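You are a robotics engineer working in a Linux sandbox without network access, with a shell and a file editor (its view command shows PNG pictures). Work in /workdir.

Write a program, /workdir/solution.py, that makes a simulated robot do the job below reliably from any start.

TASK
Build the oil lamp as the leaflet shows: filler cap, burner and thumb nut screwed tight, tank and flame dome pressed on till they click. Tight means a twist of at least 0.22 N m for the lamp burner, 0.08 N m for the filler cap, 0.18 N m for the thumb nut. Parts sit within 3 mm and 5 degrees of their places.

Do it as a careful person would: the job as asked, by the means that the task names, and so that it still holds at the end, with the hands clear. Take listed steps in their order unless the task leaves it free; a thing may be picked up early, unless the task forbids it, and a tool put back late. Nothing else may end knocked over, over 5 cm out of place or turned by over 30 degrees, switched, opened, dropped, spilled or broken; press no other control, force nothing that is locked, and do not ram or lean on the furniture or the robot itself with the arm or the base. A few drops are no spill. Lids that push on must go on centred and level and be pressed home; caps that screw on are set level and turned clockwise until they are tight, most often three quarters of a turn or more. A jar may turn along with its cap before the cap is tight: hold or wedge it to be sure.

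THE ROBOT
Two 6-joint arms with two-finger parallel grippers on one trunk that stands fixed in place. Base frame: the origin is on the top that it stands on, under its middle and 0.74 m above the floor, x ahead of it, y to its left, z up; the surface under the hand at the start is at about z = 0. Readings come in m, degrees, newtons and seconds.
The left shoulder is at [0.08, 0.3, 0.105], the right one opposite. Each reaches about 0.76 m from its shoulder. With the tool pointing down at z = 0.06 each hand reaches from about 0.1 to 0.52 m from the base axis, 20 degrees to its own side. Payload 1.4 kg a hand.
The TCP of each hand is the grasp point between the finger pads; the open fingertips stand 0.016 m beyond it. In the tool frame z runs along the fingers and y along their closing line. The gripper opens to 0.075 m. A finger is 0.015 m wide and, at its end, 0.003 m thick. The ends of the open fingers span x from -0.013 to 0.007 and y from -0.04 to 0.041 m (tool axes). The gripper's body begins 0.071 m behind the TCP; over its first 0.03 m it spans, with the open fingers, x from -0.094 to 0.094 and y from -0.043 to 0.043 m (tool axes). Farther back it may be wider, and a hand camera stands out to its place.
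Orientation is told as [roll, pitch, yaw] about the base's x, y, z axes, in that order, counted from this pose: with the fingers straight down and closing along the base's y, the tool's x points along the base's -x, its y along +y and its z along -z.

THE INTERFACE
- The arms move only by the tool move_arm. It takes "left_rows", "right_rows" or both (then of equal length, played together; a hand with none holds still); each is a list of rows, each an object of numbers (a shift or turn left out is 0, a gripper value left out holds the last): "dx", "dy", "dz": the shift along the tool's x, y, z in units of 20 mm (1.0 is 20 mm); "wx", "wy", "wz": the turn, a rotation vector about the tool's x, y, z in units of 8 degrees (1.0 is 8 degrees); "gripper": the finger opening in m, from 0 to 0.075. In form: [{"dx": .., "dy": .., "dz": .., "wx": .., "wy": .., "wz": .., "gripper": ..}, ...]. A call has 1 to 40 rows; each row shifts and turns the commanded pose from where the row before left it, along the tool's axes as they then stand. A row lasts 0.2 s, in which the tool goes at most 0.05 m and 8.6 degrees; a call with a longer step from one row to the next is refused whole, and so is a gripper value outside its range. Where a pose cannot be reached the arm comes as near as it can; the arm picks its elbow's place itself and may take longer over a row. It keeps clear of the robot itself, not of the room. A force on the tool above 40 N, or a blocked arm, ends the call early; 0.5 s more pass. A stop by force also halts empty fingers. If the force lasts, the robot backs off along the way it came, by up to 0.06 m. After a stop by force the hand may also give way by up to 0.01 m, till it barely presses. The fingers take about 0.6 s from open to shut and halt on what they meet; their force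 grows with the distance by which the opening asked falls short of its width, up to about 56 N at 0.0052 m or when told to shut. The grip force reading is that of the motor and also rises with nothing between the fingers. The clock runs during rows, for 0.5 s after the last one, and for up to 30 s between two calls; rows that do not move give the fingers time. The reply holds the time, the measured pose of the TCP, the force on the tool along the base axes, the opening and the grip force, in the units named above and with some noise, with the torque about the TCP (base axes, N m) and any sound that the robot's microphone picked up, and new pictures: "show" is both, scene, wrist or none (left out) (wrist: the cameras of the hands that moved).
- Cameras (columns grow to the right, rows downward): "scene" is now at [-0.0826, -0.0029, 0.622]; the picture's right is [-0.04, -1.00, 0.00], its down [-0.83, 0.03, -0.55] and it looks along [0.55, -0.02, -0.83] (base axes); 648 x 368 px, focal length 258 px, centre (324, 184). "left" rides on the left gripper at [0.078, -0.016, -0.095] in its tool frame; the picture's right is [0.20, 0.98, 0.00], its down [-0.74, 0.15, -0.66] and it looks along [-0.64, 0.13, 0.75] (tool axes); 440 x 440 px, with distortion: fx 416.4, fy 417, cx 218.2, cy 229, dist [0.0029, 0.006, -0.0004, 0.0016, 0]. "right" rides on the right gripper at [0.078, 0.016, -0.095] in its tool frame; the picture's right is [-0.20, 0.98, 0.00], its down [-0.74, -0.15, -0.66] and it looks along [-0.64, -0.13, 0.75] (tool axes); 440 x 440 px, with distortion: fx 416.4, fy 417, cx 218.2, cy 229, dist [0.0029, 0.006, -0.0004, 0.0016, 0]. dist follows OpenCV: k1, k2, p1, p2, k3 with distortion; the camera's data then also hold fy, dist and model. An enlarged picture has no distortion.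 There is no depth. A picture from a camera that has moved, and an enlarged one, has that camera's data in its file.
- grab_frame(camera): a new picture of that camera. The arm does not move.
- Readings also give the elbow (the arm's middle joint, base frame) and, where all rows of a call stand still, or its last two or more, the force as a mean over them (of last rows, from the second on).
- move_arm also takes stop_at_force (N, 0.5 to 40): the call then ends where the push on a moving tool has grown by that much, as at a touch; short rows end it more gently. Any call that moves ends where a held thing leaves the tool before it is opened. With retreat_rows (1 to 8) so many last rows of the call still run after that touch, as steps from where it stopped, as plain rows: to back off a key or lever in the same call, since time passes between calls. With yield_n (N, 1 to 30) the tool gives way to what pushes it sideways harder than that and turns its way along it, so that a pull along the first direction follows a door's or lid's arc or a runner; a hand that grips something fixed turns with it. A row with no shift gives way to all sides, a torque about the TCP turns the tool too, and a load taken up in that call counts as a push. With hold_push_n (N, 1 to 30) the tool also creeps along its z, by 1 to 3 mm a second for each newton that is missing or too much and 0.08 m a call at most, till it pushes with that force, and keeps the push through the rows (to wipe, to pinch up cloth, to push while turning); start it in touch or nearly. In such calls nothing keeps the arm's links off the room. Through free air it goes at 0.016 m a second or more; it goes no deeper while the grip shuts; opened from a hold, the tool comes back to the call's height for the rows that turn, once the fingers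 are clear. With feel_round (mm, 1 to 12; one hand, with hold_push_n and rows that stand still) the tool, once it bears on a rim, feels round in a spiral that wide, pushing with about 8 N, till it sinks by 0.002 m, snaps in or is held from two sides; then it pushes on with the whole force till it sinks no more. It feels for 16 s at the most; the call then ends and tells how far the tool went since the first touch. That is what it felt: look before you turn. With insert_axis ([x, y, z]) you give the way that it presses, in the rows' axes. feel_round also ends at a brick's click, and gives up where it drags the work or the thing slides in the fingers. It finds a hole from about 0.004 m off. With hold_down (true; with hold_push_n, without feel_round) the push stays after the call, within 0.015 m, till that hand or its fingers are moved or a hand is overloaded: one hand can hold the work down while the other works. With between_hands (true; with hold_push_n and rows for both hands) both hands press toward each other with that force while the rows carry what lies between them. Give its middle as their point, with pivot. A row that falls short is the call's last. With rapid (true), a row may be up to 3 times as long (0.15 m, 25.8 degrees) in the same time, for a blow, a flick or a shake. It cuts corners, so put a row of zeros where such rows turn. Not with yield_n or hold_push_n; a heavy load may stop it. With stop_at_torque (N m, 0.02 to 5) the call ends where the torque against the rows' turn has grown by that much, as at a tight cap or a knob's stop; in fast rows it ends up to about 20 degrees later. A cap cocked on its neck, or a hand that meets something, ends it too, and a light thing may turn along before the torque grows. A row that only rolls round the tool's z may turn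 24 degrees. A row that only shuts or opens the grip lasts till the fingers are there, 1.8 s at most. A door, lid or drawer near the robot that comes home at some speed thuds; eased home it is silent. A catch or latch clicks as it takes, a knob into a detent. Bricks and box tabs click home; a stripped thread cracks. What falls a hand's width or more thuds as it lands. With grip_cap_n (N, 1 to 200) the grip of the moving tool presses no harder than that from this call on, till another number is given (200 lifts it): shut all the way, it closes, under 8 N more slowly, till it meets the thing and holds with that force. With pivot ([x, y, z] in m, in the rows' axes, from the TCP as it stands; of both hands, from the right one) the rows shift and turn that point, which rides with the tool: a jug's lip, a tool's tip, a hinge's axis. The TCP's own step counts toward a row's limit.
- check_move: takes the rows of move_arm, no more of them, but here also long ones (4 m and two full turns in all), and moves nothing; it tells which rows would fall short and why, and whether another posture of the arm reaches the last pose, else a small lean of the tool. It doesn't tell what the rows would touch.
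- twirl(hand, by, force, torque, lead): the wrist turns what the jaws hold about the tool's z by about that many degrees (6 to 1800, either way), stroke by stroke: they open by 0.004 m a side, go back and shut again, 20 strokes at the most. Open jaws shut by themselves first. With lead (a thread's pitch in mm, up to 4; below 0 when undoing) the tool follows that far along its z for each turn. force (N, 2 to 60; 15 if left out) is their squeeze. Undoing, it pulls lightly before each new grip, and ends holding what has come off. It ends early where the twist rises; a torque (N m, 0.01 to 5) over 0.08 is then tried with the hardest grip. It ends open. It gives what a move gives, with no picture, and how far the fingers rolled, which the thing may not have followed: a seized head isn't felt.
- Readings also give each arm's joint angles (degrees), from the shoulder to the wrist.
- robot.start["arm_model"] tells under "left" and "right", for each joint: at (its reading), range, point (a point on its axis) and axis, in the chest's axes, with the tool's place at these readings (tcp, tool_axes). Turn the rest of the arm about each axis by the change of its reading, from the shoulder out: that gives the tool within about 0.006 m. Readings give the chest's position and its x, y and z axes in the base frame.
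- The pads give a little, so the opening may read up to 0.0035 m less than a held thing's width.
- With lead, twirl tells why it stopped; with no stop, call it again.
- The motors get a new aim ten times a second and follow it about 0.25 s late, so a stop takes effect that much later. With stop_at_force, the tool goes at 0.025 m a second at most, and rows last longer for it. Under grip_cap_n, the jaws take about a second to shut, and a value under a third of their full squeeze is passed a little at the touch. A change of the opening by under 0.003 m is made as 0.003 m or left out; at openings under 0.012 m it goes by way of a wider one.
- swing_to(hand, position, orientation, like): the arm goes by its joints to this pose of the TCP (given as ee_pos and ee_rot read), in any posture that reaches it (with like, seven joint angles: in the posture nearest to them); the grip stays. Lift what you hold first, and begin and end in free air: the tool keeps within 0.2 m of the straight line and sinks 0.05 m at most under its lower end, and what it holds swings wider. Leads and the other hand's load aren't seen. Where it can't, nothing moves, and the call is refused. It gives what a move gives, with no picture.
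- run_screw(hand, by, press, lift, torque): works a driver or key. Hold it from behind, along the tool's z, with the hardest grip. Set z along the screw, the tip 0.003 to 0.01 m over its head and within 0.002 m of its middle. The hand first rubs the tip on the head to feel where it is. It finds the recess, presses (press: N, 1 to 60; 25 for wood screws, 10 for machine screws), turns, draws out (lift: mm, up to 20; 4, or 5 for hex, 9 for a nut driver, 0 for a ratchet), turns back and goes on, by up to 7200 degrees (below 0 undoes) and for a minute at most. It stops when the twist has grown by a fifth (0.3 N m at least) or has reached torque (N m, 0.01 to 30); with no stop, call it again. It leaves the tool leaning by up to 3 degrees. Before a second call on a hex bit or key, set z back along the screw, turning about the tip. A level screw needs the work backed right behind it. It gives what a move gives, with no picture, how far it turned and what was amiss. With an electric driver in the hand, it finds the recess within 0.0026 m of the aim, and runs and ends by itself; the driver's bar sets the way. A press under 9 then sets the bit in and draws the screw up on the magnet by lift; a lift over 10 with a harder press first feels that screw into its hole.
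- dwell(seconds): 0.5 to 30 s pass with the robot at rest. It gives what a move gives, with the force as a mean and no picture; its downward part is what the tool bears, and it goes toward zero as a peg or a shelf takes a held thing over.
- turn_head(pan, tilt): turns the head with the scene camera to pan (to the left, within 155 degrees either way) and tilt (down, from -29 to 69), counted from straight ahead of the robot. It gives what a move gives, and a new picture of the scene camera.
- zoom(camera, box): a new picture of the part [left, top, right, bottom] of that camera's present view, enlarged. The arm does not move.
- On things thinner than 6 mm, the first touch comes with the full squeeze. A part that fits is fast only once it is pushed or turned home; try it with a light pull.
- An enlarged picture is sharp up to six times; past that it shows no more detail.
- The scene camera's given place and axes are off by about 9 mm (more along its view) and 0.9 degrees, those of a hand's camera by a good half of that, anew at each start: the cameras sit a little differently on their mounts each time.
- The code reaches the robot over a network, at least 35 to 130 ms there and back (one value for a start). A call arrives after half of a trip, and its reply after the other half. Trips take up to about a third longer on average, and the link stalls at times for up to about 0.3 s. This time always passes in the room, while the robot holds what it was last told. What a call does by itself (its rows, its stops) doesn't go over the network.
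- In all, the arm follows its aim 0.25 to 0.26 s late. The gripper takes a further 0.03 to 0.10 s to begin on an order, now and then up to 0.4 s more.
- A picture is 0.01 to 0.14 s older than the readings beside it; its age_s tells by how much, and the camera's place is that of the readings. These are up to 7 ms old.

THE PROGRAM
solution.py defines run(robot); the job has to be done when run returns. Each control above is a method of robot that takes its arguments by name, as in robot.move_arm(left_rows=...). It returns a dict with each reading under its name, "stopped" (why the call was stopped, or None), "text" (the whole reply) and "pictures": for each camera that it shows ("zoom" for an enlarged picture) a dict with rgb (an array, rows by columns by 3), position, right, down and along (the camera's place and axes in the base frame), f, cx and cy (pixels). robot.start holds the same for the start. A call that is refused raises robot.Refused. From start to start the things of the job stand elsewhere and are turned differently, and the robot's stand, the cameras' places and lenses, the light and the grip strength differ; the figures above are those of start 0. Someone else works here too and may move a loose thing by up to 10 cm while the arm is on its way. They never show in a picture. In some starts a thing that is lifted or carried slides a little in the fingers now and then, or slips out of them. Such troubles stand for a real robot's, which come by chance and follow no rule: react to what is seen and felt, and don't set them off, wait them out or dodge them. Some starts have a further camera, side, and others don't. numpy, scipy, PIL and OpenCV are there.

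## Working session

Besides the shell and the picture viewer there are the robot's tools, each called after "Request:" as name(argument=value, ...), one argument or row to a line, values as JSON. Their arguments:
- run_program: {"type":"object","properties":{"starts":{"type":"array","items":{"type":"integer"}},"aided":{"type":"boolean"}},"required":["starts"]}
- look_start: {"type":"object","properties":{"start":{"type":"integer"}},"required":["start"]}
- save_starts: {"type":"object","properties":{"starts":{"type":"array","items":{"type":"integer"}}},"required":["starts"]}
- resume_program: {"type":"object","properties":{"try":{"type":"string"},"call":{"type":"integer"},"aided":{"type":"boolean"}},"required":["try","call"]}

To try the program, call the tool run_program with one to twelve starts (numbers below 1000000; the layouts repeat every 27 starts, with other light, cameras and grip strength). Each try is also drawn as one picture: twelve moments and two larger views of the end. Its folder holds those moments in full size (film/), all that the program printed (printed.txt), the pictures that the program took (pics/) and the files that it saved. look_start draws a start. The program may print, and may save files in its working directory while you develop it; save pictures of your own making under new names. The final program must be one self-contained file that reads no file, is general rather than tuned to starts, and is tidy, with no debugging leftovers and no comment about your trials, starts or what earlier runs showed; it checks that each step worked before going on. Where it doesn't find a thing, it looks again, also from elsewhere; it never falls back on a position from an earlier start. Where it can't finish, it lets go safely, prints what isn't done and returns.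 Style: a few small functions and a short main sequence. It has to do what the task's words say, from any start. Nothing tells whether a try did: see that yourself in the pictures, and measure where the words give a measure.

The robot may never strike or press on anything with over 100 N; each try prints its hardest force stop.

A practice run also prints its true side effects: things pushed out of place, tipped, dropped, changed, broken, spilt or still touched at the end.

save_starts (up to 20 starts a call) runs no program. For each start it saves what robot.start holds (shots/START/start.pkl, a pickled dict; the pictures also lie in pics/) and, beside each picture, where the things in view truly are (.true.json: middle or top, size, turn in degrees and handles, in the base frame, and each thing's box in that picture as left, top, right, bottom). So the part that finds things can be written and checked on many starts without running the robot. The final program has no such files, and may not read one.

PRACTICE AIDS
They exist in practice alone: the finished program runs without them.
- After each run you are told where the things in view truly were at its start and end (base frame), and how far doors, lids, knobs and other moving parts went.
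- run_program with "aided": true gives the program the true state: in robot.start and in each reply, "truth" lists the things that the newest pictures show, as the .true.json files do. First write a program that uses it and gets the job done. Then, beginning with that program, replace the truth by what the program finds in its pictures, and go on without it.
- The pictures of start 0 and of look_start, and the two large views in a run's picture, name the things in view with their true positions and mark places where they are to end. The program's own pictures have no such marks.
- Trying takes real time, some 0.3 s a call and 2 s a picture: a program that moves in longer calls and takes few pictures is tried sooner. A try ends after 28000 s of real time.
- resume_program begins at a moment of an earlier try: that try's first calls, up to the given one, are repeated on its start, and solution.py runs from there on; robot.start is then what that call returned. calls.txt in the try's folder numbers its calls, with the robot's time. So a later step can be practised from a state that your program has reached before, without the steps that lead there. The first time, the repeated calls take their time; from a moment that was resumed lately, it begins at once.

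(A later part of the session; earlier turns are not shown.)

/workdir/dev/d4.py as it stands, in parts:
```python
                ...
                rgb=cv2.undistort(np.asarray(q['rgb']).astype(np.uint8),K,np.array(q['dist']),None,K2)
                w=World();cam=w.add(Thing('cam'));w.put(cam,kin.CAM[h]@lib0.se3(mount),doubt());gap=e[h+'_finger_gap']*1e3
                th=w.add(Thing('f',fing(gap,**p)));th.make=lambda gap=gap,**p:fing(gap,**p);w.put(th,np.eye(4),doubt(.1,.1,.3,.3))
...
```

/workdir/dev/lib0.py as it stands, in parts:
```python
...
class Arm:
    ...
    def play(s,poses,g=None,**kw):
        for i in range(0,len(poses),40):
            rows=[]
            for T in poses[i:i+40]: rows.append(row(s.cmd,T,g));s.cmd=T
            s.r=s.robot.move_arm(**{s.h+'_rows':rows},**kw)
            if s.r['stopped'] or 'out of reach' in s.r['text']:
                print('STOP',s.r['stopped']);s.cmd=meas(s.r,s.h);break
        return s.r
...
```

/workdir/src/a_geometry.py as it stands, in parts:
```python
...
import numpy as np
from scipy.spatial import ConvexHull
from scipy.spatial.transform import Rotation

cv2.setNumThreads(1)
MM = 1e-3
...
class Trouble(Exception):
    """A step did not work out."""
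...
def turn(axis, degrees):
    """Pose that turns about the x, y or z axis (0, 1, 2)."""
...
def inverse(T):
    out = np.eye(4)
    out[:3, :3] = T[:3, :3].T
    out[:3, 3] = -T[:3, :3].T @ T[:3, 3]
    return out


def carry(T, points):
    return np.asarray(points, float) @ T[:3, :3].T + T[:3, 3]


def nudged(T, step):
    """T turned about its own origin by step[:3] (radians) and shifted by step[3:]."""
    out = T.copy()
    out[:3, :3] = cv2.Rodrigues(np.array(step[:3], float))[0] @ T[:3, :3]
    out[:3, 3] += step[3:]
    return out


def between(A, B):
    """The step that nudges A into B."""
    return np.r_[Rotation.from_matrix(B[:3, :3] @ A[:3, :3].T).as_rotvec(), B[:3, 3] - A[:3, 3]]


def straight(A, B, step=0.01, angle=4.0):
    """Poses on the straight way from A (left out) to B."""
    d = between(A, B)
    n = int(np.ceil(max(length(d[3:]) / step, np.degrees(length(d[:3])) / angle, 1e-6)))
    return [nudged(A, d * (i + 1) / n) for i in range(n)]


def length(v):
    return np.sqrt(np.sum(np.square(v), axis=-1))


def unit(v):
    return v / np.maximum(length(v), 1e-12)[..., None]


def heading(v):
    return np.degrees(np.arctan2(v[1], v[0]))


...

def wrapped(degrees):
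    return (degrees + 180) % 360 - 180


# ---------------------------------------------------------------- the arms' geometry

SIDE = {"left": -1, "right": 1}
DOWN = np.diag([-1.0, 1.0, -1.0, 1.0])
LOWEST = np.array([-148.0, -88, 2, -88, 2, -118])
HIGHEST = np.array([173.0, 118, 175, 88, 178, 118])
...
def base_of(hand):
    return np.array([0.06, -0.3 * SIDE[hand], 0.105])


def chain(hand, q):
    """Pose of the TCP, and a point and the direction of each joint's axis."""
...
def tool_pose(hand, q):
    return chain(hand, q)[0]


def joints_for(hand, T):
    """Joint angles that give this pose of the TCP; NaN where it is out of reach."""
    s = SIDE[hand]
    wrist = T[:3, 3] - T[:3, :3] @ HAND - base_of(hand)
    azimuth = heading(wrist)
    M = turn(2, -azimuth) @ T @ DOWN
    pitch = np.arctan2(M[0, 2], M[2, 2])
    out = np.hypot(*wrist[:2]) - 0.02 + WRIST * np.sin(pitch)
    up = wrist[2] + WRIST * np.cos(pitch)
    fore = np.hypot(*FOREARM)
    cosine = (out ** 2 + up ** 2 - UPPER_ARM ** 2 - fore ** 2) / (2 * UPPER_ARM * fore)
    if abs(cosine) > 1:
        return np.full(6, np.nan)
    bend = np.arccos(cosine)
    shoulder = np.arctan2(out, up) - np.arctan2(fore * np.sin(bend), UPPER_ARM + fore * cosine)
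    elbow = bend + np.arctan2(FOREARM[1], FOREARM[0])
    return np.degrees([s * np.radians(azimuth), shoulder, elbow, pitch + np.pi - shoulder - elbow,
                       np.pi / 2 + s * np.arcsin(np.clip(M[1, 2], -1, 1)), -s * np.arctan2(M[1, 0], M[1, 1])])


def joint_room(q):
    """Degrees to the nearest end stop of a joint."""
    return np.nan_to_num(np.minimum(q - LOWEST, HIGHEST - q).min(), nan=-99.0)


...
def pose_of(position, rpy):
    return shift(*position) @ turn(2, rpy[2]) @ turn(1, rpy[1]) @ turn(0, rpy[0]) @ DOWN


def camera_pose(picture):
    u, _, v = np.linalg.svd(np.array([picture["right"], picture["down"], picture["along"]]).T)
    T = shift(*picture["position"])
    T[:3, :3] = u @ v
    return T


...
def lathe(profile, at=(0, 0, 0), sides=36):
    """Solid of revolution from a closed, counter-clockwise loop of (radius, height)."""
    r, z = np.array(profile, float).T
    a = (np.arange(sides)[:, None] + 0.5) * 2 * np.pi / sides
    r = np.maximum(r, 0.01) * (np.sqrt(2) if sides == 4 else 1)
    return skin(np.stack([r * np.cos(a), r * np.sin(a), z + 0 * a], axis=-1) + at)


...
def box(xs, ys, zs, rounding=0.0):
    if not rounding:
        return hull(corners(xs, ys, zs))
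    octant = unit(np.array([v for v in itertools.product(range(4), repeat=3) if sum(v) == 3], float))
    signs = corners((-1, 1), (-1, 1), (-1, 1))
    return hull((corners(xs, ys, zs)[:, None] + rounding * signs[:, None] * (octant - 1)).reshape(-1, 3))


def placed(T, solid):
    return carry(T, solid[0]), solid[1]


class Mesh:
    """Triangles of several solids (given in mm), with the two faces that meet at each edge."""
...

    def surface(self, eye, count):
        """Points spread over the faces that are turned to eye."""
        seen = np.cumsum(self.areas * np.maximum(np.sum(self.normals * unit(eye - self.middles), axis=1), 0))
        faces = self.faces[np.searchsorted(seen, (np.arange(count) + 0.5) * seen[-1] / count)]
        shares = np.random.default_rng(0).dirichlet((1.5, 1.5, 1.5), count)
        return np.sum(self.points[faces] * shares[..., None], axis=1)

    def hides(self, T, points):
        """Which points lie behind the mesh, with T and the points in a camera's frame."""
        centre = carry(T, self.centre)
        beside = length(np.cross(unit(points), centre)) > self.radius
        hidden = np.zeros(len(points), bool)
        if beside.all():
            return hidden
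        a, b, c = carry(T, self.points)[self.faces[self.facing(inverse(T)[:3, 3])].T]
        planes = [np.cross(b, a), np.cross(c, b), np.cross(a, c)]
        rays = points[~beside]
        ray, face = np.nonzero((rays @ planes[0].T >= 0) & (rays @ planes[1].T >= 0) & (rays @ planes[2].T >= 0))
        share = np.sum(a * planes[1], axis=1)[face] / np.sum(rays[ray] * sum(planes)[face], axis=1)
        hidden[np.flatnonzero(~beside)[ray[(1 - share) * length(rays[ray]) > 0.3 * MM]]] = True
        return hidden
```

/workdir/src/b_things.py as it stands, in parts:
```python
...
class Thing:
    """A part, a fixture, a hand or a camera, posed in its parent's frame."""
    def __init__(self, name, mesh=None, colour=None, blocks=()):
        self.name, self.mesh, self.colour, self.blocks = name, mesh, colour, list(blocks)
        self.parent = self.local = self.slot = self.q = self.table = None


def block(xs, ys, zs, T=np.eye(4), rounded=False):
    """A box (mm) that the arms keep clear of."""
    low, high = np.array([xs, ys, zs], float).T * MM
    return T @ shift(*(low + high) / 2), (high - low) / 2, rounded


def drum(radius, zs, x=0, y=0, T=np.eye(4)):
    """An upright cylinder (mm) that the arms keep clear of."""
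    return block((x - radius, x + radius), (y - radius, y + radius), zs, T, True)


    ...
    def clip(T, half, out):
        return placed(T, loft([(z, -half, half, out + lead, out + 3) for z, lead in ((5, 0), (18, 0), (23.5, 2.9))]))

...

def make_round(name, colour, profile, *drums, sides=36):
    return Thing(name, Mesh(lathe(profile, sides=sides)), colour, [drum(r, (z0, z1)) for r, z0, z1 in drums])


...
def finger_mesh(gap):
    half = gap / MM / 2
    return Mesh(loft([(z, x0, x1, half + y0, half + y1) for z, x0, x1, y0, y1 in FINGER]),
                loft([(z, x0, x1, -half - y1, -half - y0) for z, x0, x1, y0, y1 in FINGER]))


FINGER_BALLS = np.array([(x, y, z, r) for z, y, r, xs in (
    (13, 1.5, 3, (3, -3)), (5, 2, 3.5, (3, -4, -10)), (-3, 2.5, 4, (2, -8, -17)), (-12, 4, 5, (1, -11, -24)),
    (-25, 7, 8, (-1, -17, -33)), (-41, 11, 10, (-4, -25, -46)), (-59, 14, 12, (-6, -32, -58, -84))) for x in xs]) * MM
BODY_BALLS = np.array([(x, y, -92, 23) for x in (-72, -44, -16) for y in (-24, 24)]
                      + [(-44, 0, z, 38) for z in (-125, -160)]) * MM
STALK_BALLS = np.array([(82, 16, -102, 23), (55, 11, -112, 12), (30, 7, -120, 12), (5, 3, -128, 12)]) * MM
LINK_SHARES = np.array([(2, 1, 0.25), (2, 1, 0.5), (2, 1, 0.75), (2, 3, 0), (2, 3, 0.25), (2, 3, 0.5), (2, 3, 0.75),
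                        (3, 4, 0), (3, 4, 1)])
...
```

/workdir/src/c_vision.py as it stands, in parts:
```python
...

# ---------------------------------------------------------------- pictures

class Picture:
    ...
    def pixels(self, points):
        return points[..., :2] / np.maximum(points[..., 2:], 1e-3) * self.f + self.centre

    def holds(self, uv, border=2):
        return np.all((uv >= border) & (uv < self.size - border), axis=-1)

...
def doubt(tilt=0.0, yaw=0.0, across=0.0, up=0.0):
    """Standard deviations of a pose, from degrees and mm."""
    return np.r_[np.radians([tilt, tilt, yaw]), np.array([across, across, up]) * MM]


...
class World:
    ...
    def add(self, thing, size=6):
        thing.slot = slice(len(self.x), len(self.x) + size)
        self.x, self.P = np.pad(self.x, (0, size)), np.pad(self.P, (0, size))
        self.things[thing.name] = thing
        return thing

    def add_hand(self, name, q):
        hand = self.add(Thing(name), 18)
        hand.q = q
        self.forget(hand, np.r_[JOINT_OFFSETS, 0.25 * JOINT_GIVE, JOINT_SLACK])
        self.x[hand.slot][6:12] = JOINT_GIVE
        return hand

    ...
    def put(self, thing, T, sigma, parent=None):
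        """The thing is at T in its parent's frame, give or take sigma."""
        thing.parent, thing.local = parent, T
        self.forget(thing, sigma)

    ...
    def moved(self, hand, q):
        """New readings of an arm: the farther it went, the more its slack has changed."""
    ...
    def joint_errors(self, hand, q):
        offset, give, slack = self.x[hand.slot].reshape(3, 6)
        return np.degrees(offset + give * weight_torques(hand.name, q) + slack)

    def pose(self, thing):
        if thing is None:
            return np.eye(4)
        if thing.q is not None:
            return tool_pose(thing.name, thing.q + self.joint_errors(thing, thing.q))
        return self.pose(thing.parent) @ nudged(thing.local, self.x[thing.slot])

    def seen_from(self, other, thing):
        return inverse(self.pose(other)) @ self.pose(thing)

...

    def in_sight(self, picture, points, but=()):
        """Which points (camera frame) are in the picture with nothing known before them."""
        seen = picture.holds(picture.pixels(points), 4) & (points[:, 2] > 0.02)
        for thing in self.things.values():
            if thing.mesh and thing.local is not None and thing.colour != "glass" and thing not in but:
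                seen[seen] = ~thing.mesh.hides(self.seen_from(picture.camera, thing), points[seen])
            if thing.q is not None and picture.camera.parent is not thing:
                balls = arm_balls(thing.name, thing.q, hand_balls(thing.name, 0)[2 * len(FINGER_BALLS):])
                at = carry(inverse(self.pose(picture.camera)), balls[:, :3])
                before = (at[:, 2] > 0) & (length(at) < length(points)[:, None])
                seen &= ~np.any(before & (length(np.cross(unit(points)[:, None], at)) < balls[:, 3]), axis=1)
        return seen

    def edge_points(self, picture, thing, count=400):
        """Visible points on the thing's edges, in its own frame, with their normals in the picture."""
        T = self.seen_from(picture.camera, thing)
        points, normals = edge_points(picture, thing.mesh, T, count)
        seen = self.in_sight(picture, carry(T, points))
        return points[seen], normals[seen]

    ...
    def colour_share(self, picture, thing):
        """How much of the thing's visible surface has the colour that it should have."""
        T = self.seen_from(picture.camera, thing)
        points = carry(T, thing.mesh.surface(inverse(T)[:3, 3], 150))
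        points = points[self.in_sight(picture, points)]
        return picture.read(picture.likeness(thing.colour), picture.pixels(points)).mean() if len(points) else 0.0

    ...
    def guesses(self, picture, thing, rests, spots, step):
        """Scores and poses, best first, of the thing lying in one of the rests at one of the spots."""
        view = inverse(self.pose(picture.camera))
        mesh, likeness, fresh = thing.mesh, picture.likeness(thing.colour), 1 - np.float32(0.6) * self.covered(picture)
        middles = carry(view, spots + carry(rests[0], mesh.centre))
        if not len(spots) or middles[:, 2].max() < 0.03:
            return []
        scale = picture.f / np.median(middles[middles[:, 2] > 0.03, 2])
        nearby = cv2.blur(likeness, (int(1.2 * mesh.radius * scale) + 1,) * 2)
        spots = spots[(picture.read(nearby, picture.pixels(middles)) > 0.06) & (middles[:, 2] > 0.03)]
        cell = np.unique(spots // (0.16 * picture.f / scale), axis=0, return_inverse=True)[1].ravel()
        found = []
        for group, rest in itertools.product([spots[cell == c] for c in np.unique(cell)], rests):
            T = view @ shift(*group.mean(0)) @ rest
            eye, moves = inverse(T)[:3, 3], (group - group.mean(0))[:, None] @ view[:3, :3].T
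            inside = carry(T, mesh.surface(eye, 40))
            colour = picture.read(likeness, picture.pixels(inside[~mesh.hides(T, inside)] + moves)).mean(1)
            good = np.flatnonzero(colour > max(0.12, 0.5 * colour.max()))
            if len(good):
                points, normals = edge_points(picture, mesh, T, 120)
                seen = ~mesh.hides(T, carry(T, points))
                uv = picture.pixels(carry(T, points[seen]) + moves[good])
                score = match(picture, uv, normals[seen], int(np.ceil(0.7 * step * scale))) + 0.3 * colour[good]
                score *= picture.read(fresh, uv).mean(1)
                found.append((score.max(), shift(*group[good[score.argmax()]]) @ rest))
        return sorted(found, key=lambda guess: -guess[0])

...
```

View /tmp/a.png

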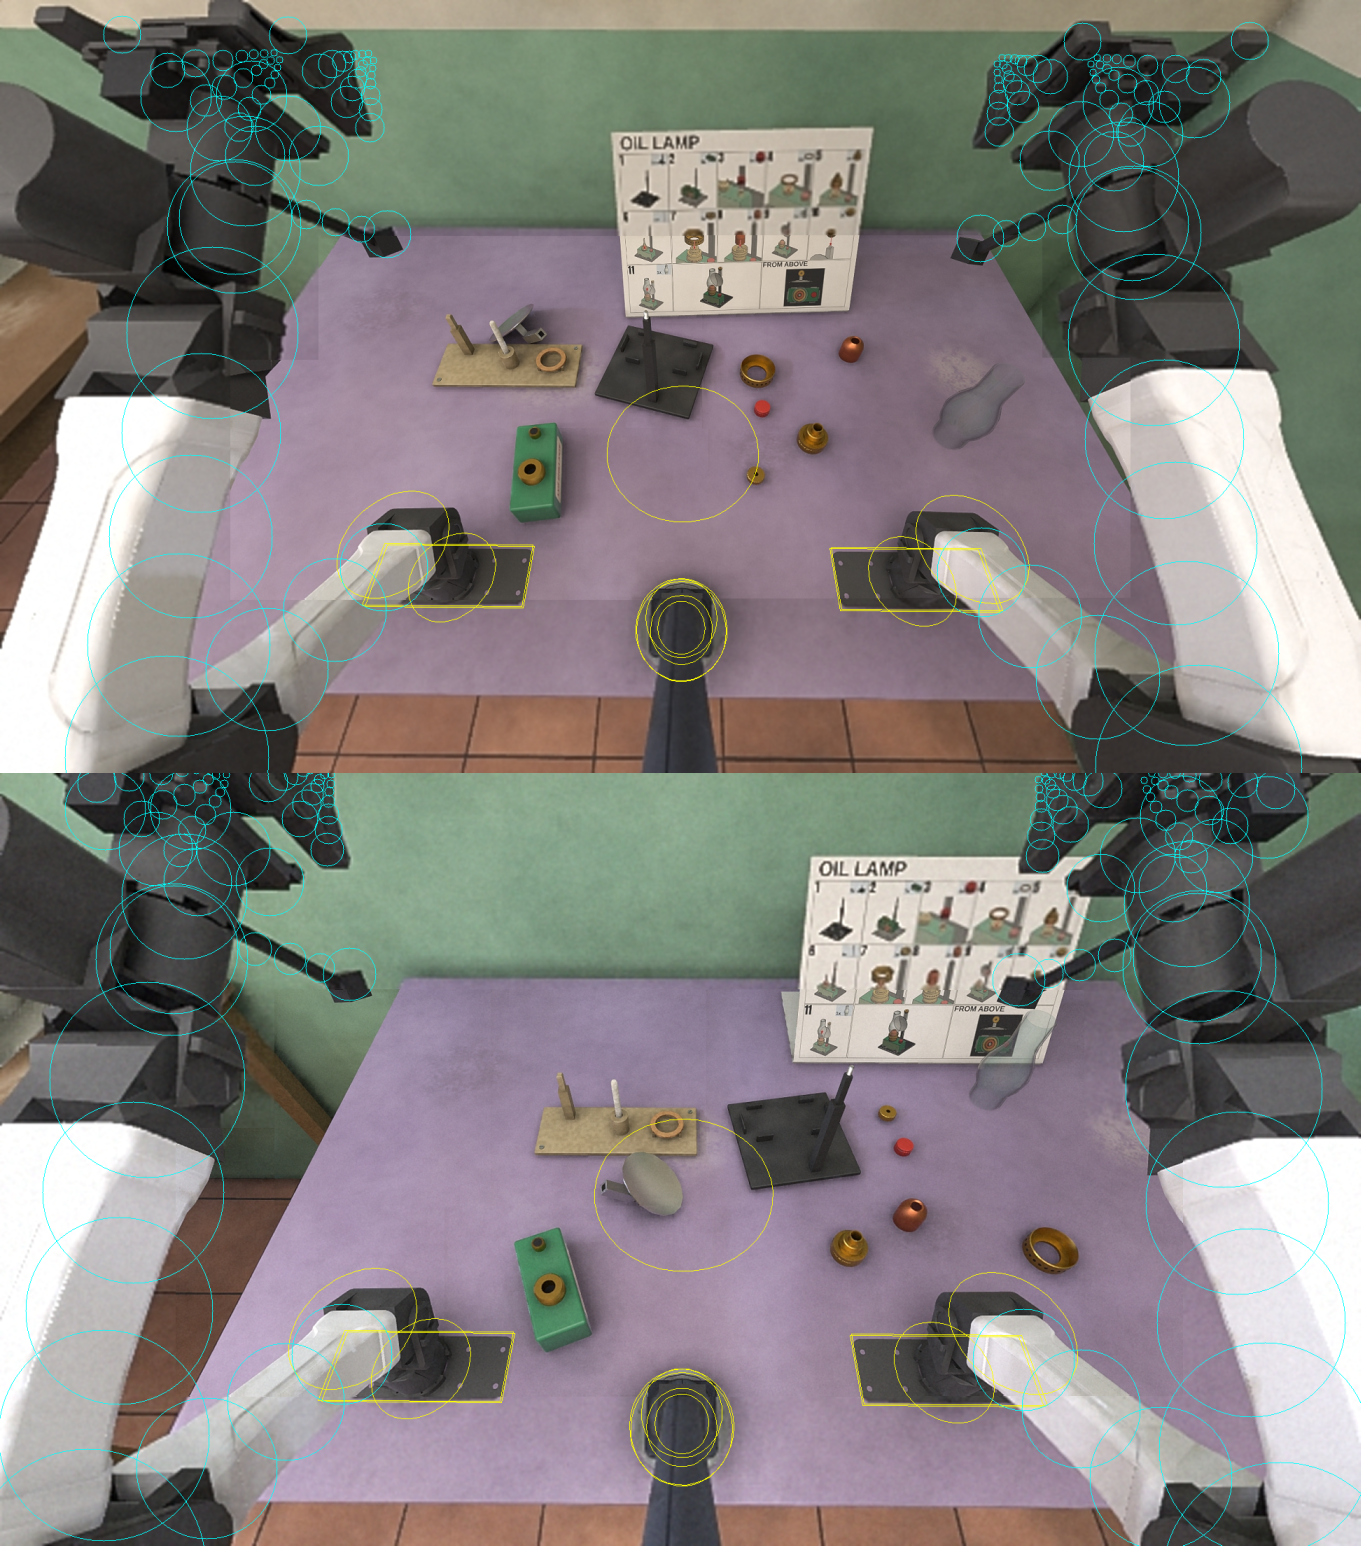

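```bash
cd /workdir; python3 - <<'E'
s=open('src/a_geometry.py').read()
s=s.replace("LOWEST = np.array([-148.0, -88, 2, -88, 2, -118])","LOWEST = np.array([-148.0, -88, 18, -88, 2, -118])")
s=s.replace('''def wrapped(degrees):
    return (degrees + 180) % 360 - 180
''','''def wrapped(degrees):
    return (degrees + 180) % 360 - 180


def spun_like(T, other):
    """T turned about its own z axis till it is most like the other pose."""
    M = T[:3, :3].T @ other[:3, :3]
    return T @ turn(2, heading([M[0, 0] + M[1, 1], M[1, 0] - M[0, 1]]))
''')
open('src/a_geometry.py','w').write(s)

s=open('src/b_things.py').read()
s=s.replace('''        self.parent = self.local = self.slot = self.q = self.table = None
''','''        self.parent = self.local = self.slot = self.q = self.table = self.lens = None
        self.mounted = False
''')
s=s.replace('''def make_round(''','''def make_trunk():
    drums = [(55, (0, 15), 0, 0), (42, (0, 700), -12, 0), (60, (0, 150), 60, 300), (60, (0, 150), 60, -300)]
    plates = [((22, 98), (y - 100, y + 100), (0, 6)) for y in (-300, 300)]
    solids = [lathe([(0, 0), (r, 0), (r, min(top, 300)), (0, min(top, 300))], (x, y, 0), 12) for r, (_, top), x, y in drums]
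    return Thing("trunk", Mesh(*solids, *(box(*plate) for plate in plates)), "black",
                 [drum(*d) for d in drums] + [block(*plate) for plate in plates])


def make_round(''')
a=s.index('LINK_SHARES')
s=s[:a]+'''LINK_BALLS = [(1, 2, 0.5, 45), (1, 2, 0.75, 45), (2, 3, 0, 60), (2, 3, 0.25, 55), (2, 3, 0.5, 50), (2, 3, 0.75, 50),
              (3, 4, 0, 55), (3, 4, 1, 45)]


def hand_balls(hand, gap):
    """Balls (x, y, z, radius) that cover the gripper and its camera, in the tool's frame."""
    finger = FINGER_BALLS + (0, gap / 2, 0, 0)
    return np.vstack([finger, finger * (1, -1, 1, 1), BODY_BALLS, STALK_BALLS * (1, SIDE[hand], 1, 1)])


def arm_balls(hand, q, balls):
    """Those balls, and others along the arm's links and round its wrist motor, in the base frame."""
    T, joints, axes = chain(hand, q)
    links = [(*joints[a] + share * (joints[b] - joints[a]), r * MM) for a, b, share, r in LINK_BALLS]
    motor = [(*joints[i] - 0.06 * SIDE[hand] * axes[4], 0.04) for i in (3, 4)]
    return np.vstack([np.c_[carry(T, balls[:, :3]), balls[:, 3]], motor, links])
'''
open('src/b_things.py','w').write(s)

s=open('src/c_vision.py').read()
s=s.replace('''    def pose(self, thing):
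''','''    def placed(self):
        return [thing for thing in self.things.values() if thing.local is not None]

    def pose(self, thing):
''')
a=s.index('    def in_sight');b=s.index('    def edge_points')
s=s[:a]+'''    def arms_before(self, camera):
        """Middles (camera frame) and radii of the balls that cover the arms before a camera."""
        balls = np.vstack([arm_balls(hand.name, hand.q + self.joint_errors(hand, hand.q),
                                     hand_balls(hand.name, 0)[2 * len(FINGER_BALLS):])
                           for hand in self.things.values() if hand.q is not None and hand is not camera.parent])
        at = carry(inverse(self.pose(camera)), balls[:, :3])
        return at[at[:, 2] > 0.02], balls[at[:, 2] > 0.02, 3]

    def in_sight(self, picture, points):
        """Which points (camera frame) are in the picture with nothing known before them."""
        seen = picture.holds(picture.pixels(points), 4) & (points[:, 2] > 0.02)
        for thing in self.placed():
            if thing.mesh and thing.colour != "glass":
                seen[seen] = ~thing.mesh.hides(self.seen_from(picture.camera, thing), points[seen])
        at, radii = self.arms_before(picture.camera)
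        before = length(at) < length(points)[:, None]
        return seen & ~np.any(before & (length(np.cross(unit(points)[:, None], at)) < radii), axis=1)

'''+s[b:]
s=s.replace('''        for thing in self.things.values():
            if thing.mesh and thing.local is not None:
                points = carry(self.seen''','''        for at, radius in zip(*self.arms_before(picture.camera)):
            cv2.circle(mask, picture.pixels(at).astype(int).tolist(), int(picture.f * radius * length(at) / at[2] ** 2), 1, -1)
        for thing in self.placed():
            if thing.mesh:
                points = carry(self.seen''')
open('src/c_vision.py','w').write(s)
E
cat > src/d_arm.py <<'E'
from c_vision import *


# ---------------------------------------------------------------- keeping clear

LEVERS = np.radians([0.5, 0.5, 0.45, 0.28, 0.22, 0.16])
PARKED = np.array([0.0, -25, 70, 45, 90, 0])
TABLE = block((-2000, 2000), (-2000, 2000), (-100, 0))
RANDOM = np.random.default_rng(0)


class Obstacles:
    """The blocks of some things as they stand now, and the table's."""

    def __init__(self, world, things):
        blocks = [(thing, world.pose(thing) @ T, *rest) for thing in things for T, *rest in thing.blocks]
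        self.owners, poses, halves, rounded = zip((None, *TABLE), *blocks)
        self.views = np.array([inverse(T) for T in poses])
        self.halves, self.rounded = np.array(halves)[:, None], np.array(rounded)

    def gaps(self, points):
        """The distance of each block from each point."""
        at = points @ self.views[:, :3, :3].swapaxes(1, 2) + self.views[:, None, :3, 3]
        at[self.rounded, :, 0], at[self.rounded, :, 1] = length(at[self.rounded, :, :2]), 0
        beyond = np.abs(at) - self.halves
        return length(np.maximum(beyond, 0)) + np.minimum(beyond.max(2), 0)


class Room:
    """What an arm must keep clear of; its fingers and load may come close to the near things."""

    def __init__(self, arm, gap=None, near=(), but=(), loaded=True):
        world, other = arm.world, arm.other
        self.arm = arm
        self.obstacles = Obstacles(world, [thing for thing in world.placed() if thing is not arm.load and thing not in but])
        self.others = arm_balls(other.name, PARKED if other in but else other.joints(), hand_balls(other.name, other.gap))
        self.balls = hand_balls(arm.name, arm.gap if gap is None else gap)
        if arm.load and loaded:
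            points = carry(world.seen_from(arm.hand, arm.load), arm.load.mesh.samples(50))
            self.balls = np.vstack([np.c_[points, np.zeros(50)], self.balls])
        tips = np.arange(len(self.balls) + 2 + len(LINK_BALLS)) < len(self.balls) - len(BODY_BALLS) - len(STALK_BALLS)
        self.lenient = np.array([owner in near for owner in self.obstacles.owners])[:, None] & tips

    def clearance(self, q):
        balls = arm_balls(self.arm.name, q, self.balls)
        at, radii = balls[:, :3], balls[:, 3]
        gaps = self.obstacles.gaps(at) - radii
        others = cdist(at, self.others[:, :3]) - radii[:, None] - self.others[:, 3]
        upper = slice(-len(LINK_BALLS), 3 - len(LINK_BALLS))
        own = cdist(at[:len(self.balls)], at[upper]) - radii[:len(self.balls), None] - radii[upper]
        wrist = length(at[-1, :2] - base_of(self.arm.name)[:2]) - 0.07
        return min(np.where(self.lenient & (gaps > -MM), 1, gaps).min(), others.min() - 0.01, own.min(), wrist)

    def ease(self, *poses):
        """How easily the tool takes these poses (0 to 15); -inf if it cannot take one."""
        joints = [joints_for(self.arm.name, T) for T in poses]
        room = min(joint_room(self.arm.readings(q)) for q in joints)
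        clearance = min(self.clearance(q) for q in joints) if room > 4 else 0
        return min(clearance / 0.002, 10) + min(room / 4, 5) if clearance > 0.004 else -np.inf


class Router:
    """Finds a way between two postures that keeps a margin, or less where the ends force it."""

    def __init__(self, room, start, goal, margin):
        self.room, self.ends, self.margin = room, np.array([start, goal]), margin
        self.tight = np.array([room.clearance(q) for q in self.ends]) - 2 * MM

    def reach(self, a, b):
        """The farthest posture on the straight way from a to b."""
        way, done, share = length((b - a) * LEVERS), 0.0, 0.0
        while done < 1:
            q = a + share * (b - a)
            needed = min(self.margin, np.min(self.tight + 0.15 * length((self.ends - q) * LEVERS)))
            spare = self.room.clearance(q) - needed
            if spare < 0:
                return a + done * (b - a)
            done, share = share, min(1.0, share + (0.7 * spare + 0.006) / max(way, 1e-6))
        return b

    def sample(self):
        """A posture near the straight way, drawn more or less toward the parked one."""
        q = self.ends[0] + RANDOM.random() * (self.ends[1] - self.ends[0])
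        q = q + RANDOM.random() ** 2 * (PARKED - q) * (0, 1, 1, 1, 1, 0) + RANDOM.normal(0, (10, 8, 10, 15, 10, 20))
        return np.clip(q, LOWEST + 6, HIGHEST - 6)

    def way(self):
        start, goal = self.ends
        trees = [[[start]], [[goal]]]
        for attempt in range(600):
            target = self.sample() if attempt else goal
            for tree in trees if attempt % 2 == 0 else trees[::-1]:
                branch = min(tree, key=lambda branch: length((branch[-1] - target) * LEVERS))
                target = self.reach(branch[-1], target)
                tree.append(branch + [target])
            if trees[0][-1][-1] is trees[1][-1][-1]:
                return self.shortened(trees[0][-1] + trees[1][-1][-2::-1])
        raise Trouble("no free way for the arm")

    def shortened(self, path):
        for rounds in range(3):
            if rounds:
                path = [q for a, b in zip(path, path[1:]) for q in (a, (2 * a + b) / 3, (a + 2 * b) / 3)] + path[-1:]
            kept, i = path[:1], 0
            while i < len(path) - 1:
                i = next(j for j in range(len(path) - 1, i, -1) if j == i + 1 or self.reach(path[i], path[j]) is path[j])
                kept.append(path[i])
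            path = kept
        return path


# ---------------------------------------------------------------- an arm

DEAD_BAND = np.array([0.08, 0.15, 0.0, 0.45, 0.5, 0.45])
ROW_UNITS = np.repeat([np.radians(8), 0.02], 3)
OPEN = 0.075


class Arm:
    """Moves one arm to true poses, allowing for the errors and the friction of its joints."""

    def __init__(self, shop, name):
        self.shop, self.world, self.name = shop, shop.world, name
        start = shop.robot.start
        self.aim = pose_of(start[name + "_ee_pos"], start[name + "_ee_rot"])
        self.hand = self.world.add_hand(name, joints_for(name, self.aim))
        self.camera, self.fingers = self.world.add(Thing(name + " camera")), self.world.add(Thing(name + " fingers"))
        self.camera.lens = lens_of(name, start["pictures"][name])
        self.world.put(self.camera, inverse(self.aim) @ camera_pose(start["pictures"][name]), doubt(0.5, 0.5, 4, 4), self.hand)
        self.world.put(self.fingers, np.eye(4), doubt(), self.hand)
        self.way, self.gap, self.load, self.other = np.zeros(6), -1.0, None, None
        self.read(start)

    def read(self, reply):
        self.world.moved(self.hand, joints_for(self.name, pose_of(reply[self.name + "_ee_pos"], reply[self.name + "_ee_rot"])))
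        if abs(reply[self.name + "_finger_gap"] - self.gap) > 0.15 * MM:
            self.gap = reply[self.name + "_finger_gap"]
            self.fingers.mesh = finger_mesh(self.gap)

    def pose(self):
        return self.world.pose(self.hand)

    def joints(self):
        return self.hand.q + self.world.joint_errors(self.hand, self.hand.q)

    def readings(self, q):
        return q - self.world.joint_errors(self.hand, q) if np.isfinite(q[0]) else q

    def resting_aim(self):
        """The commanded pose at which the arm would stand as it does, pressing on nothing."""
        return tool_pose(self.name, self.hand.q + DEAD_BAND * self.way)

    def play(self, aims, **options):
        """Commands these poses, a row each; the reply's "stopped" also tells of a row that fell short."""
        for first in range(0, len(aims), 40):
            rows = []
            for aim in aims[first:first + 40]:
                step = between(np.eye(4), inverse(self.aim) @ aim) / ROW_UNITS
                rows.append(dict(zip(("wx", "wy", "wz", "dx", "dy", "dz"), step.tolist())))
                self.aim = aim
            reply = self.shop.call("move_arm", **{self.name + "_rows": rows}, **options)
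            if reply["stopped"] or "out of reach" in reply["text"]:
                self.aim = self.resting_aim()
                return dict(reply, stopped=reply["stopped"] or "out of reach")
        return reply

    def follow(self, path, rest=2, **options):
        """Goes through true postures, with each joint led by its dead band."""
        aims, last = [self.aim], self.hand.q
        for q in map(self.readings, path):
            if joint_room(q) < -1.5:
                raise Trouble("a pose is out of reach")
            turning = (np.abs(q - last) > 0.12) | ((q - last) * self.way > 0)
            self.way, last = np.where(turning, np.sign(q - last), self.way), np.where(turning, q, last)
            aims += straight(aims[-1], tool_pose(self.name, q + DEAD_BAND * self.way), 0.045, 8.0)
        return self.play(aims[1:] + aims[-1:] * rest, **options)

    def move(self, path, trust=1.0, **options):
        """Follows a path through free air, and takes the place reached as the new reckoning."""
        reply = self.follow(path, **options)
        self.aim = nudged(self.aim, trust * between(self.aim, self.resting_aim()))
        if reply["stopped"]:
            raise Trouble(f"the {self.name} arm was stopped: {reply['stopped']}")

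    def line(self, T, step=0.01):
        return [joints_for(self.name, pose) for pose in straight(self.pose(), T, step)]

    def glide(self, T, **options):
        self.move(self.line(T), **options)

    def travel(self, q, margin=0.02):
        """Goes to a posture round whatever is in the way, with a halt at each corner."""
        if joint_room(self.readings(q)) < 0:
            raise Trouble("a pose is out of reach")
        way = Router(Room(self), self.joints(), q, margin).way()
        path = []
        for a, b in zip(way, way[1:]):
            rows = int(length((b - a) * LEVERS) / (0.025 if self.load else 0.04)) + 2
            path += [a + (b - a) * (1 - np.cos(np.pi * (i + 1) / rows)) / 2 for i in range(rows)]
        self.move(path)

    def settle(self, T, point=(0, 0, 0), within=0.6 * MM, tries=5):
        """Corrects till a point that rides with the tool is in place; the wrist moves only if it must."""
        for _ in range(tries):
            q, wanted = self.joints(), joints_for(self.name, T)
            wrist = np.abs(wanted - q)[3:] > 0.6
            if not wrist.any() and length(carry(T, point) - carry(self.pose(), point)) < within:
                return
            q[3:] = np.where(wrist, wanted[3:], q[3:])
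            for _ in range(2):
                pose, joints, axes = chain(self.name, q)
                at = carry(pose, point)
                q[:3] += np.degrees(np.linalg.solve(np.cross(axes[:3], at - joints[:3]).T, carry(T, point) - at))
            self.move([q], trust=0.6)

    def grip(self, gap, force=200):
        self.shop.call("move_arm", **{self.name + "_rows": [{"gripper": float(min(gap, OPEN))}]}, grip_cap_n=force)

    def rise(self):
        """Leaves the start pose straight upward, leaning out as far as the wrist needs."""
        T = self.pose()
        outward = turn(2, SIDE[self.name] * self.joints()[0])
        axis = outward[:3, 1]
        heights = np.linspace(T[2, 3], 0.3, 9)[1:]
        self.move([joints_for(self.name, nudged(T, np.r_[-axis * max(z - 0.14, 0) * 4.9, 0, 0, z - T[2, 3]])) for z in heights])


def lens_of(name, data):
    """A camera's name, focal length, centre and picture size."""
    return name, data["f"], np.array([data["cx"], data["cy"]]), np.array(np.shape(data["rgb"])[1::-1])
E
python3 - <<'E'
s=open('/workdir/src/a_geometry.py').read()
s=s.replace("from scipy.spatial import ConvexHull\n","from scipy.spatial import ConvexHull\nfrom scipy.spatial.distance import cdist\n")
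a=s.index('    def surface');b=s.index('    def hides')
s=s[:a]+'''    def samples(self, count, eye=None):
        """Points spread over the faces, or over those that are turned to eye."""
        slant = 1 if eye is None else np.maximum(np.sum(self.normals * unit(eye - self.middles), axis=1), 0)
        seen = np.cumsum(self.areas * slant)
        faces = self.faces[np.searchsorted(seen, (np.arange(count) + 0.5) * seen[-1] / count)]
        shares = np.random.default_rng(0).dirichlet((1.5, 1.5, 1.5), count)
        return np.sum(self.points[faces] * shares[..., None], axis=1)

'''+s[b:]
open('/workdir/src/a_geometry.py','w').write(s)
s=open('/workdir/src/c_vision.py').read()
s=s.replace("thing.mesh.surface(inverse(T)[:3, 3], 150)","thing.mesh.samples(150, inverse(T)[:3, 3])").replace("mesh.surface(eye, 40)","mesh.samples(40, eye)")
open('/workdir/src/c_vision.py','w').write(s)
import pickle
p=pickle.load(open('/workdir/shots/0/start.pkl','rb'))
print({k:(v if k!='rgb' else v.shape) for k,v in p['pictures']['left'].items()})
E
```

```text
{'position': array([0.3218, 0.2804, 0.2248]), 'right': array([-0.2111,  0.9774, -0.01  ]), 'down': array([0.7331, 0.1651, 0.6598]), 'along': array([ 0.6465,  0.1319, -0.7514]), 'f': 416.4, 'cx': 218.2, 'cy': 229.0, 'fy': 417.0, 'dist': array([ 0.0029,  0.006 , -0.0004,  0.0016,  0.    ]), 'model': 'radial', 'age_s': 0.106, 'rgb': (440, 440, 3)}
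```

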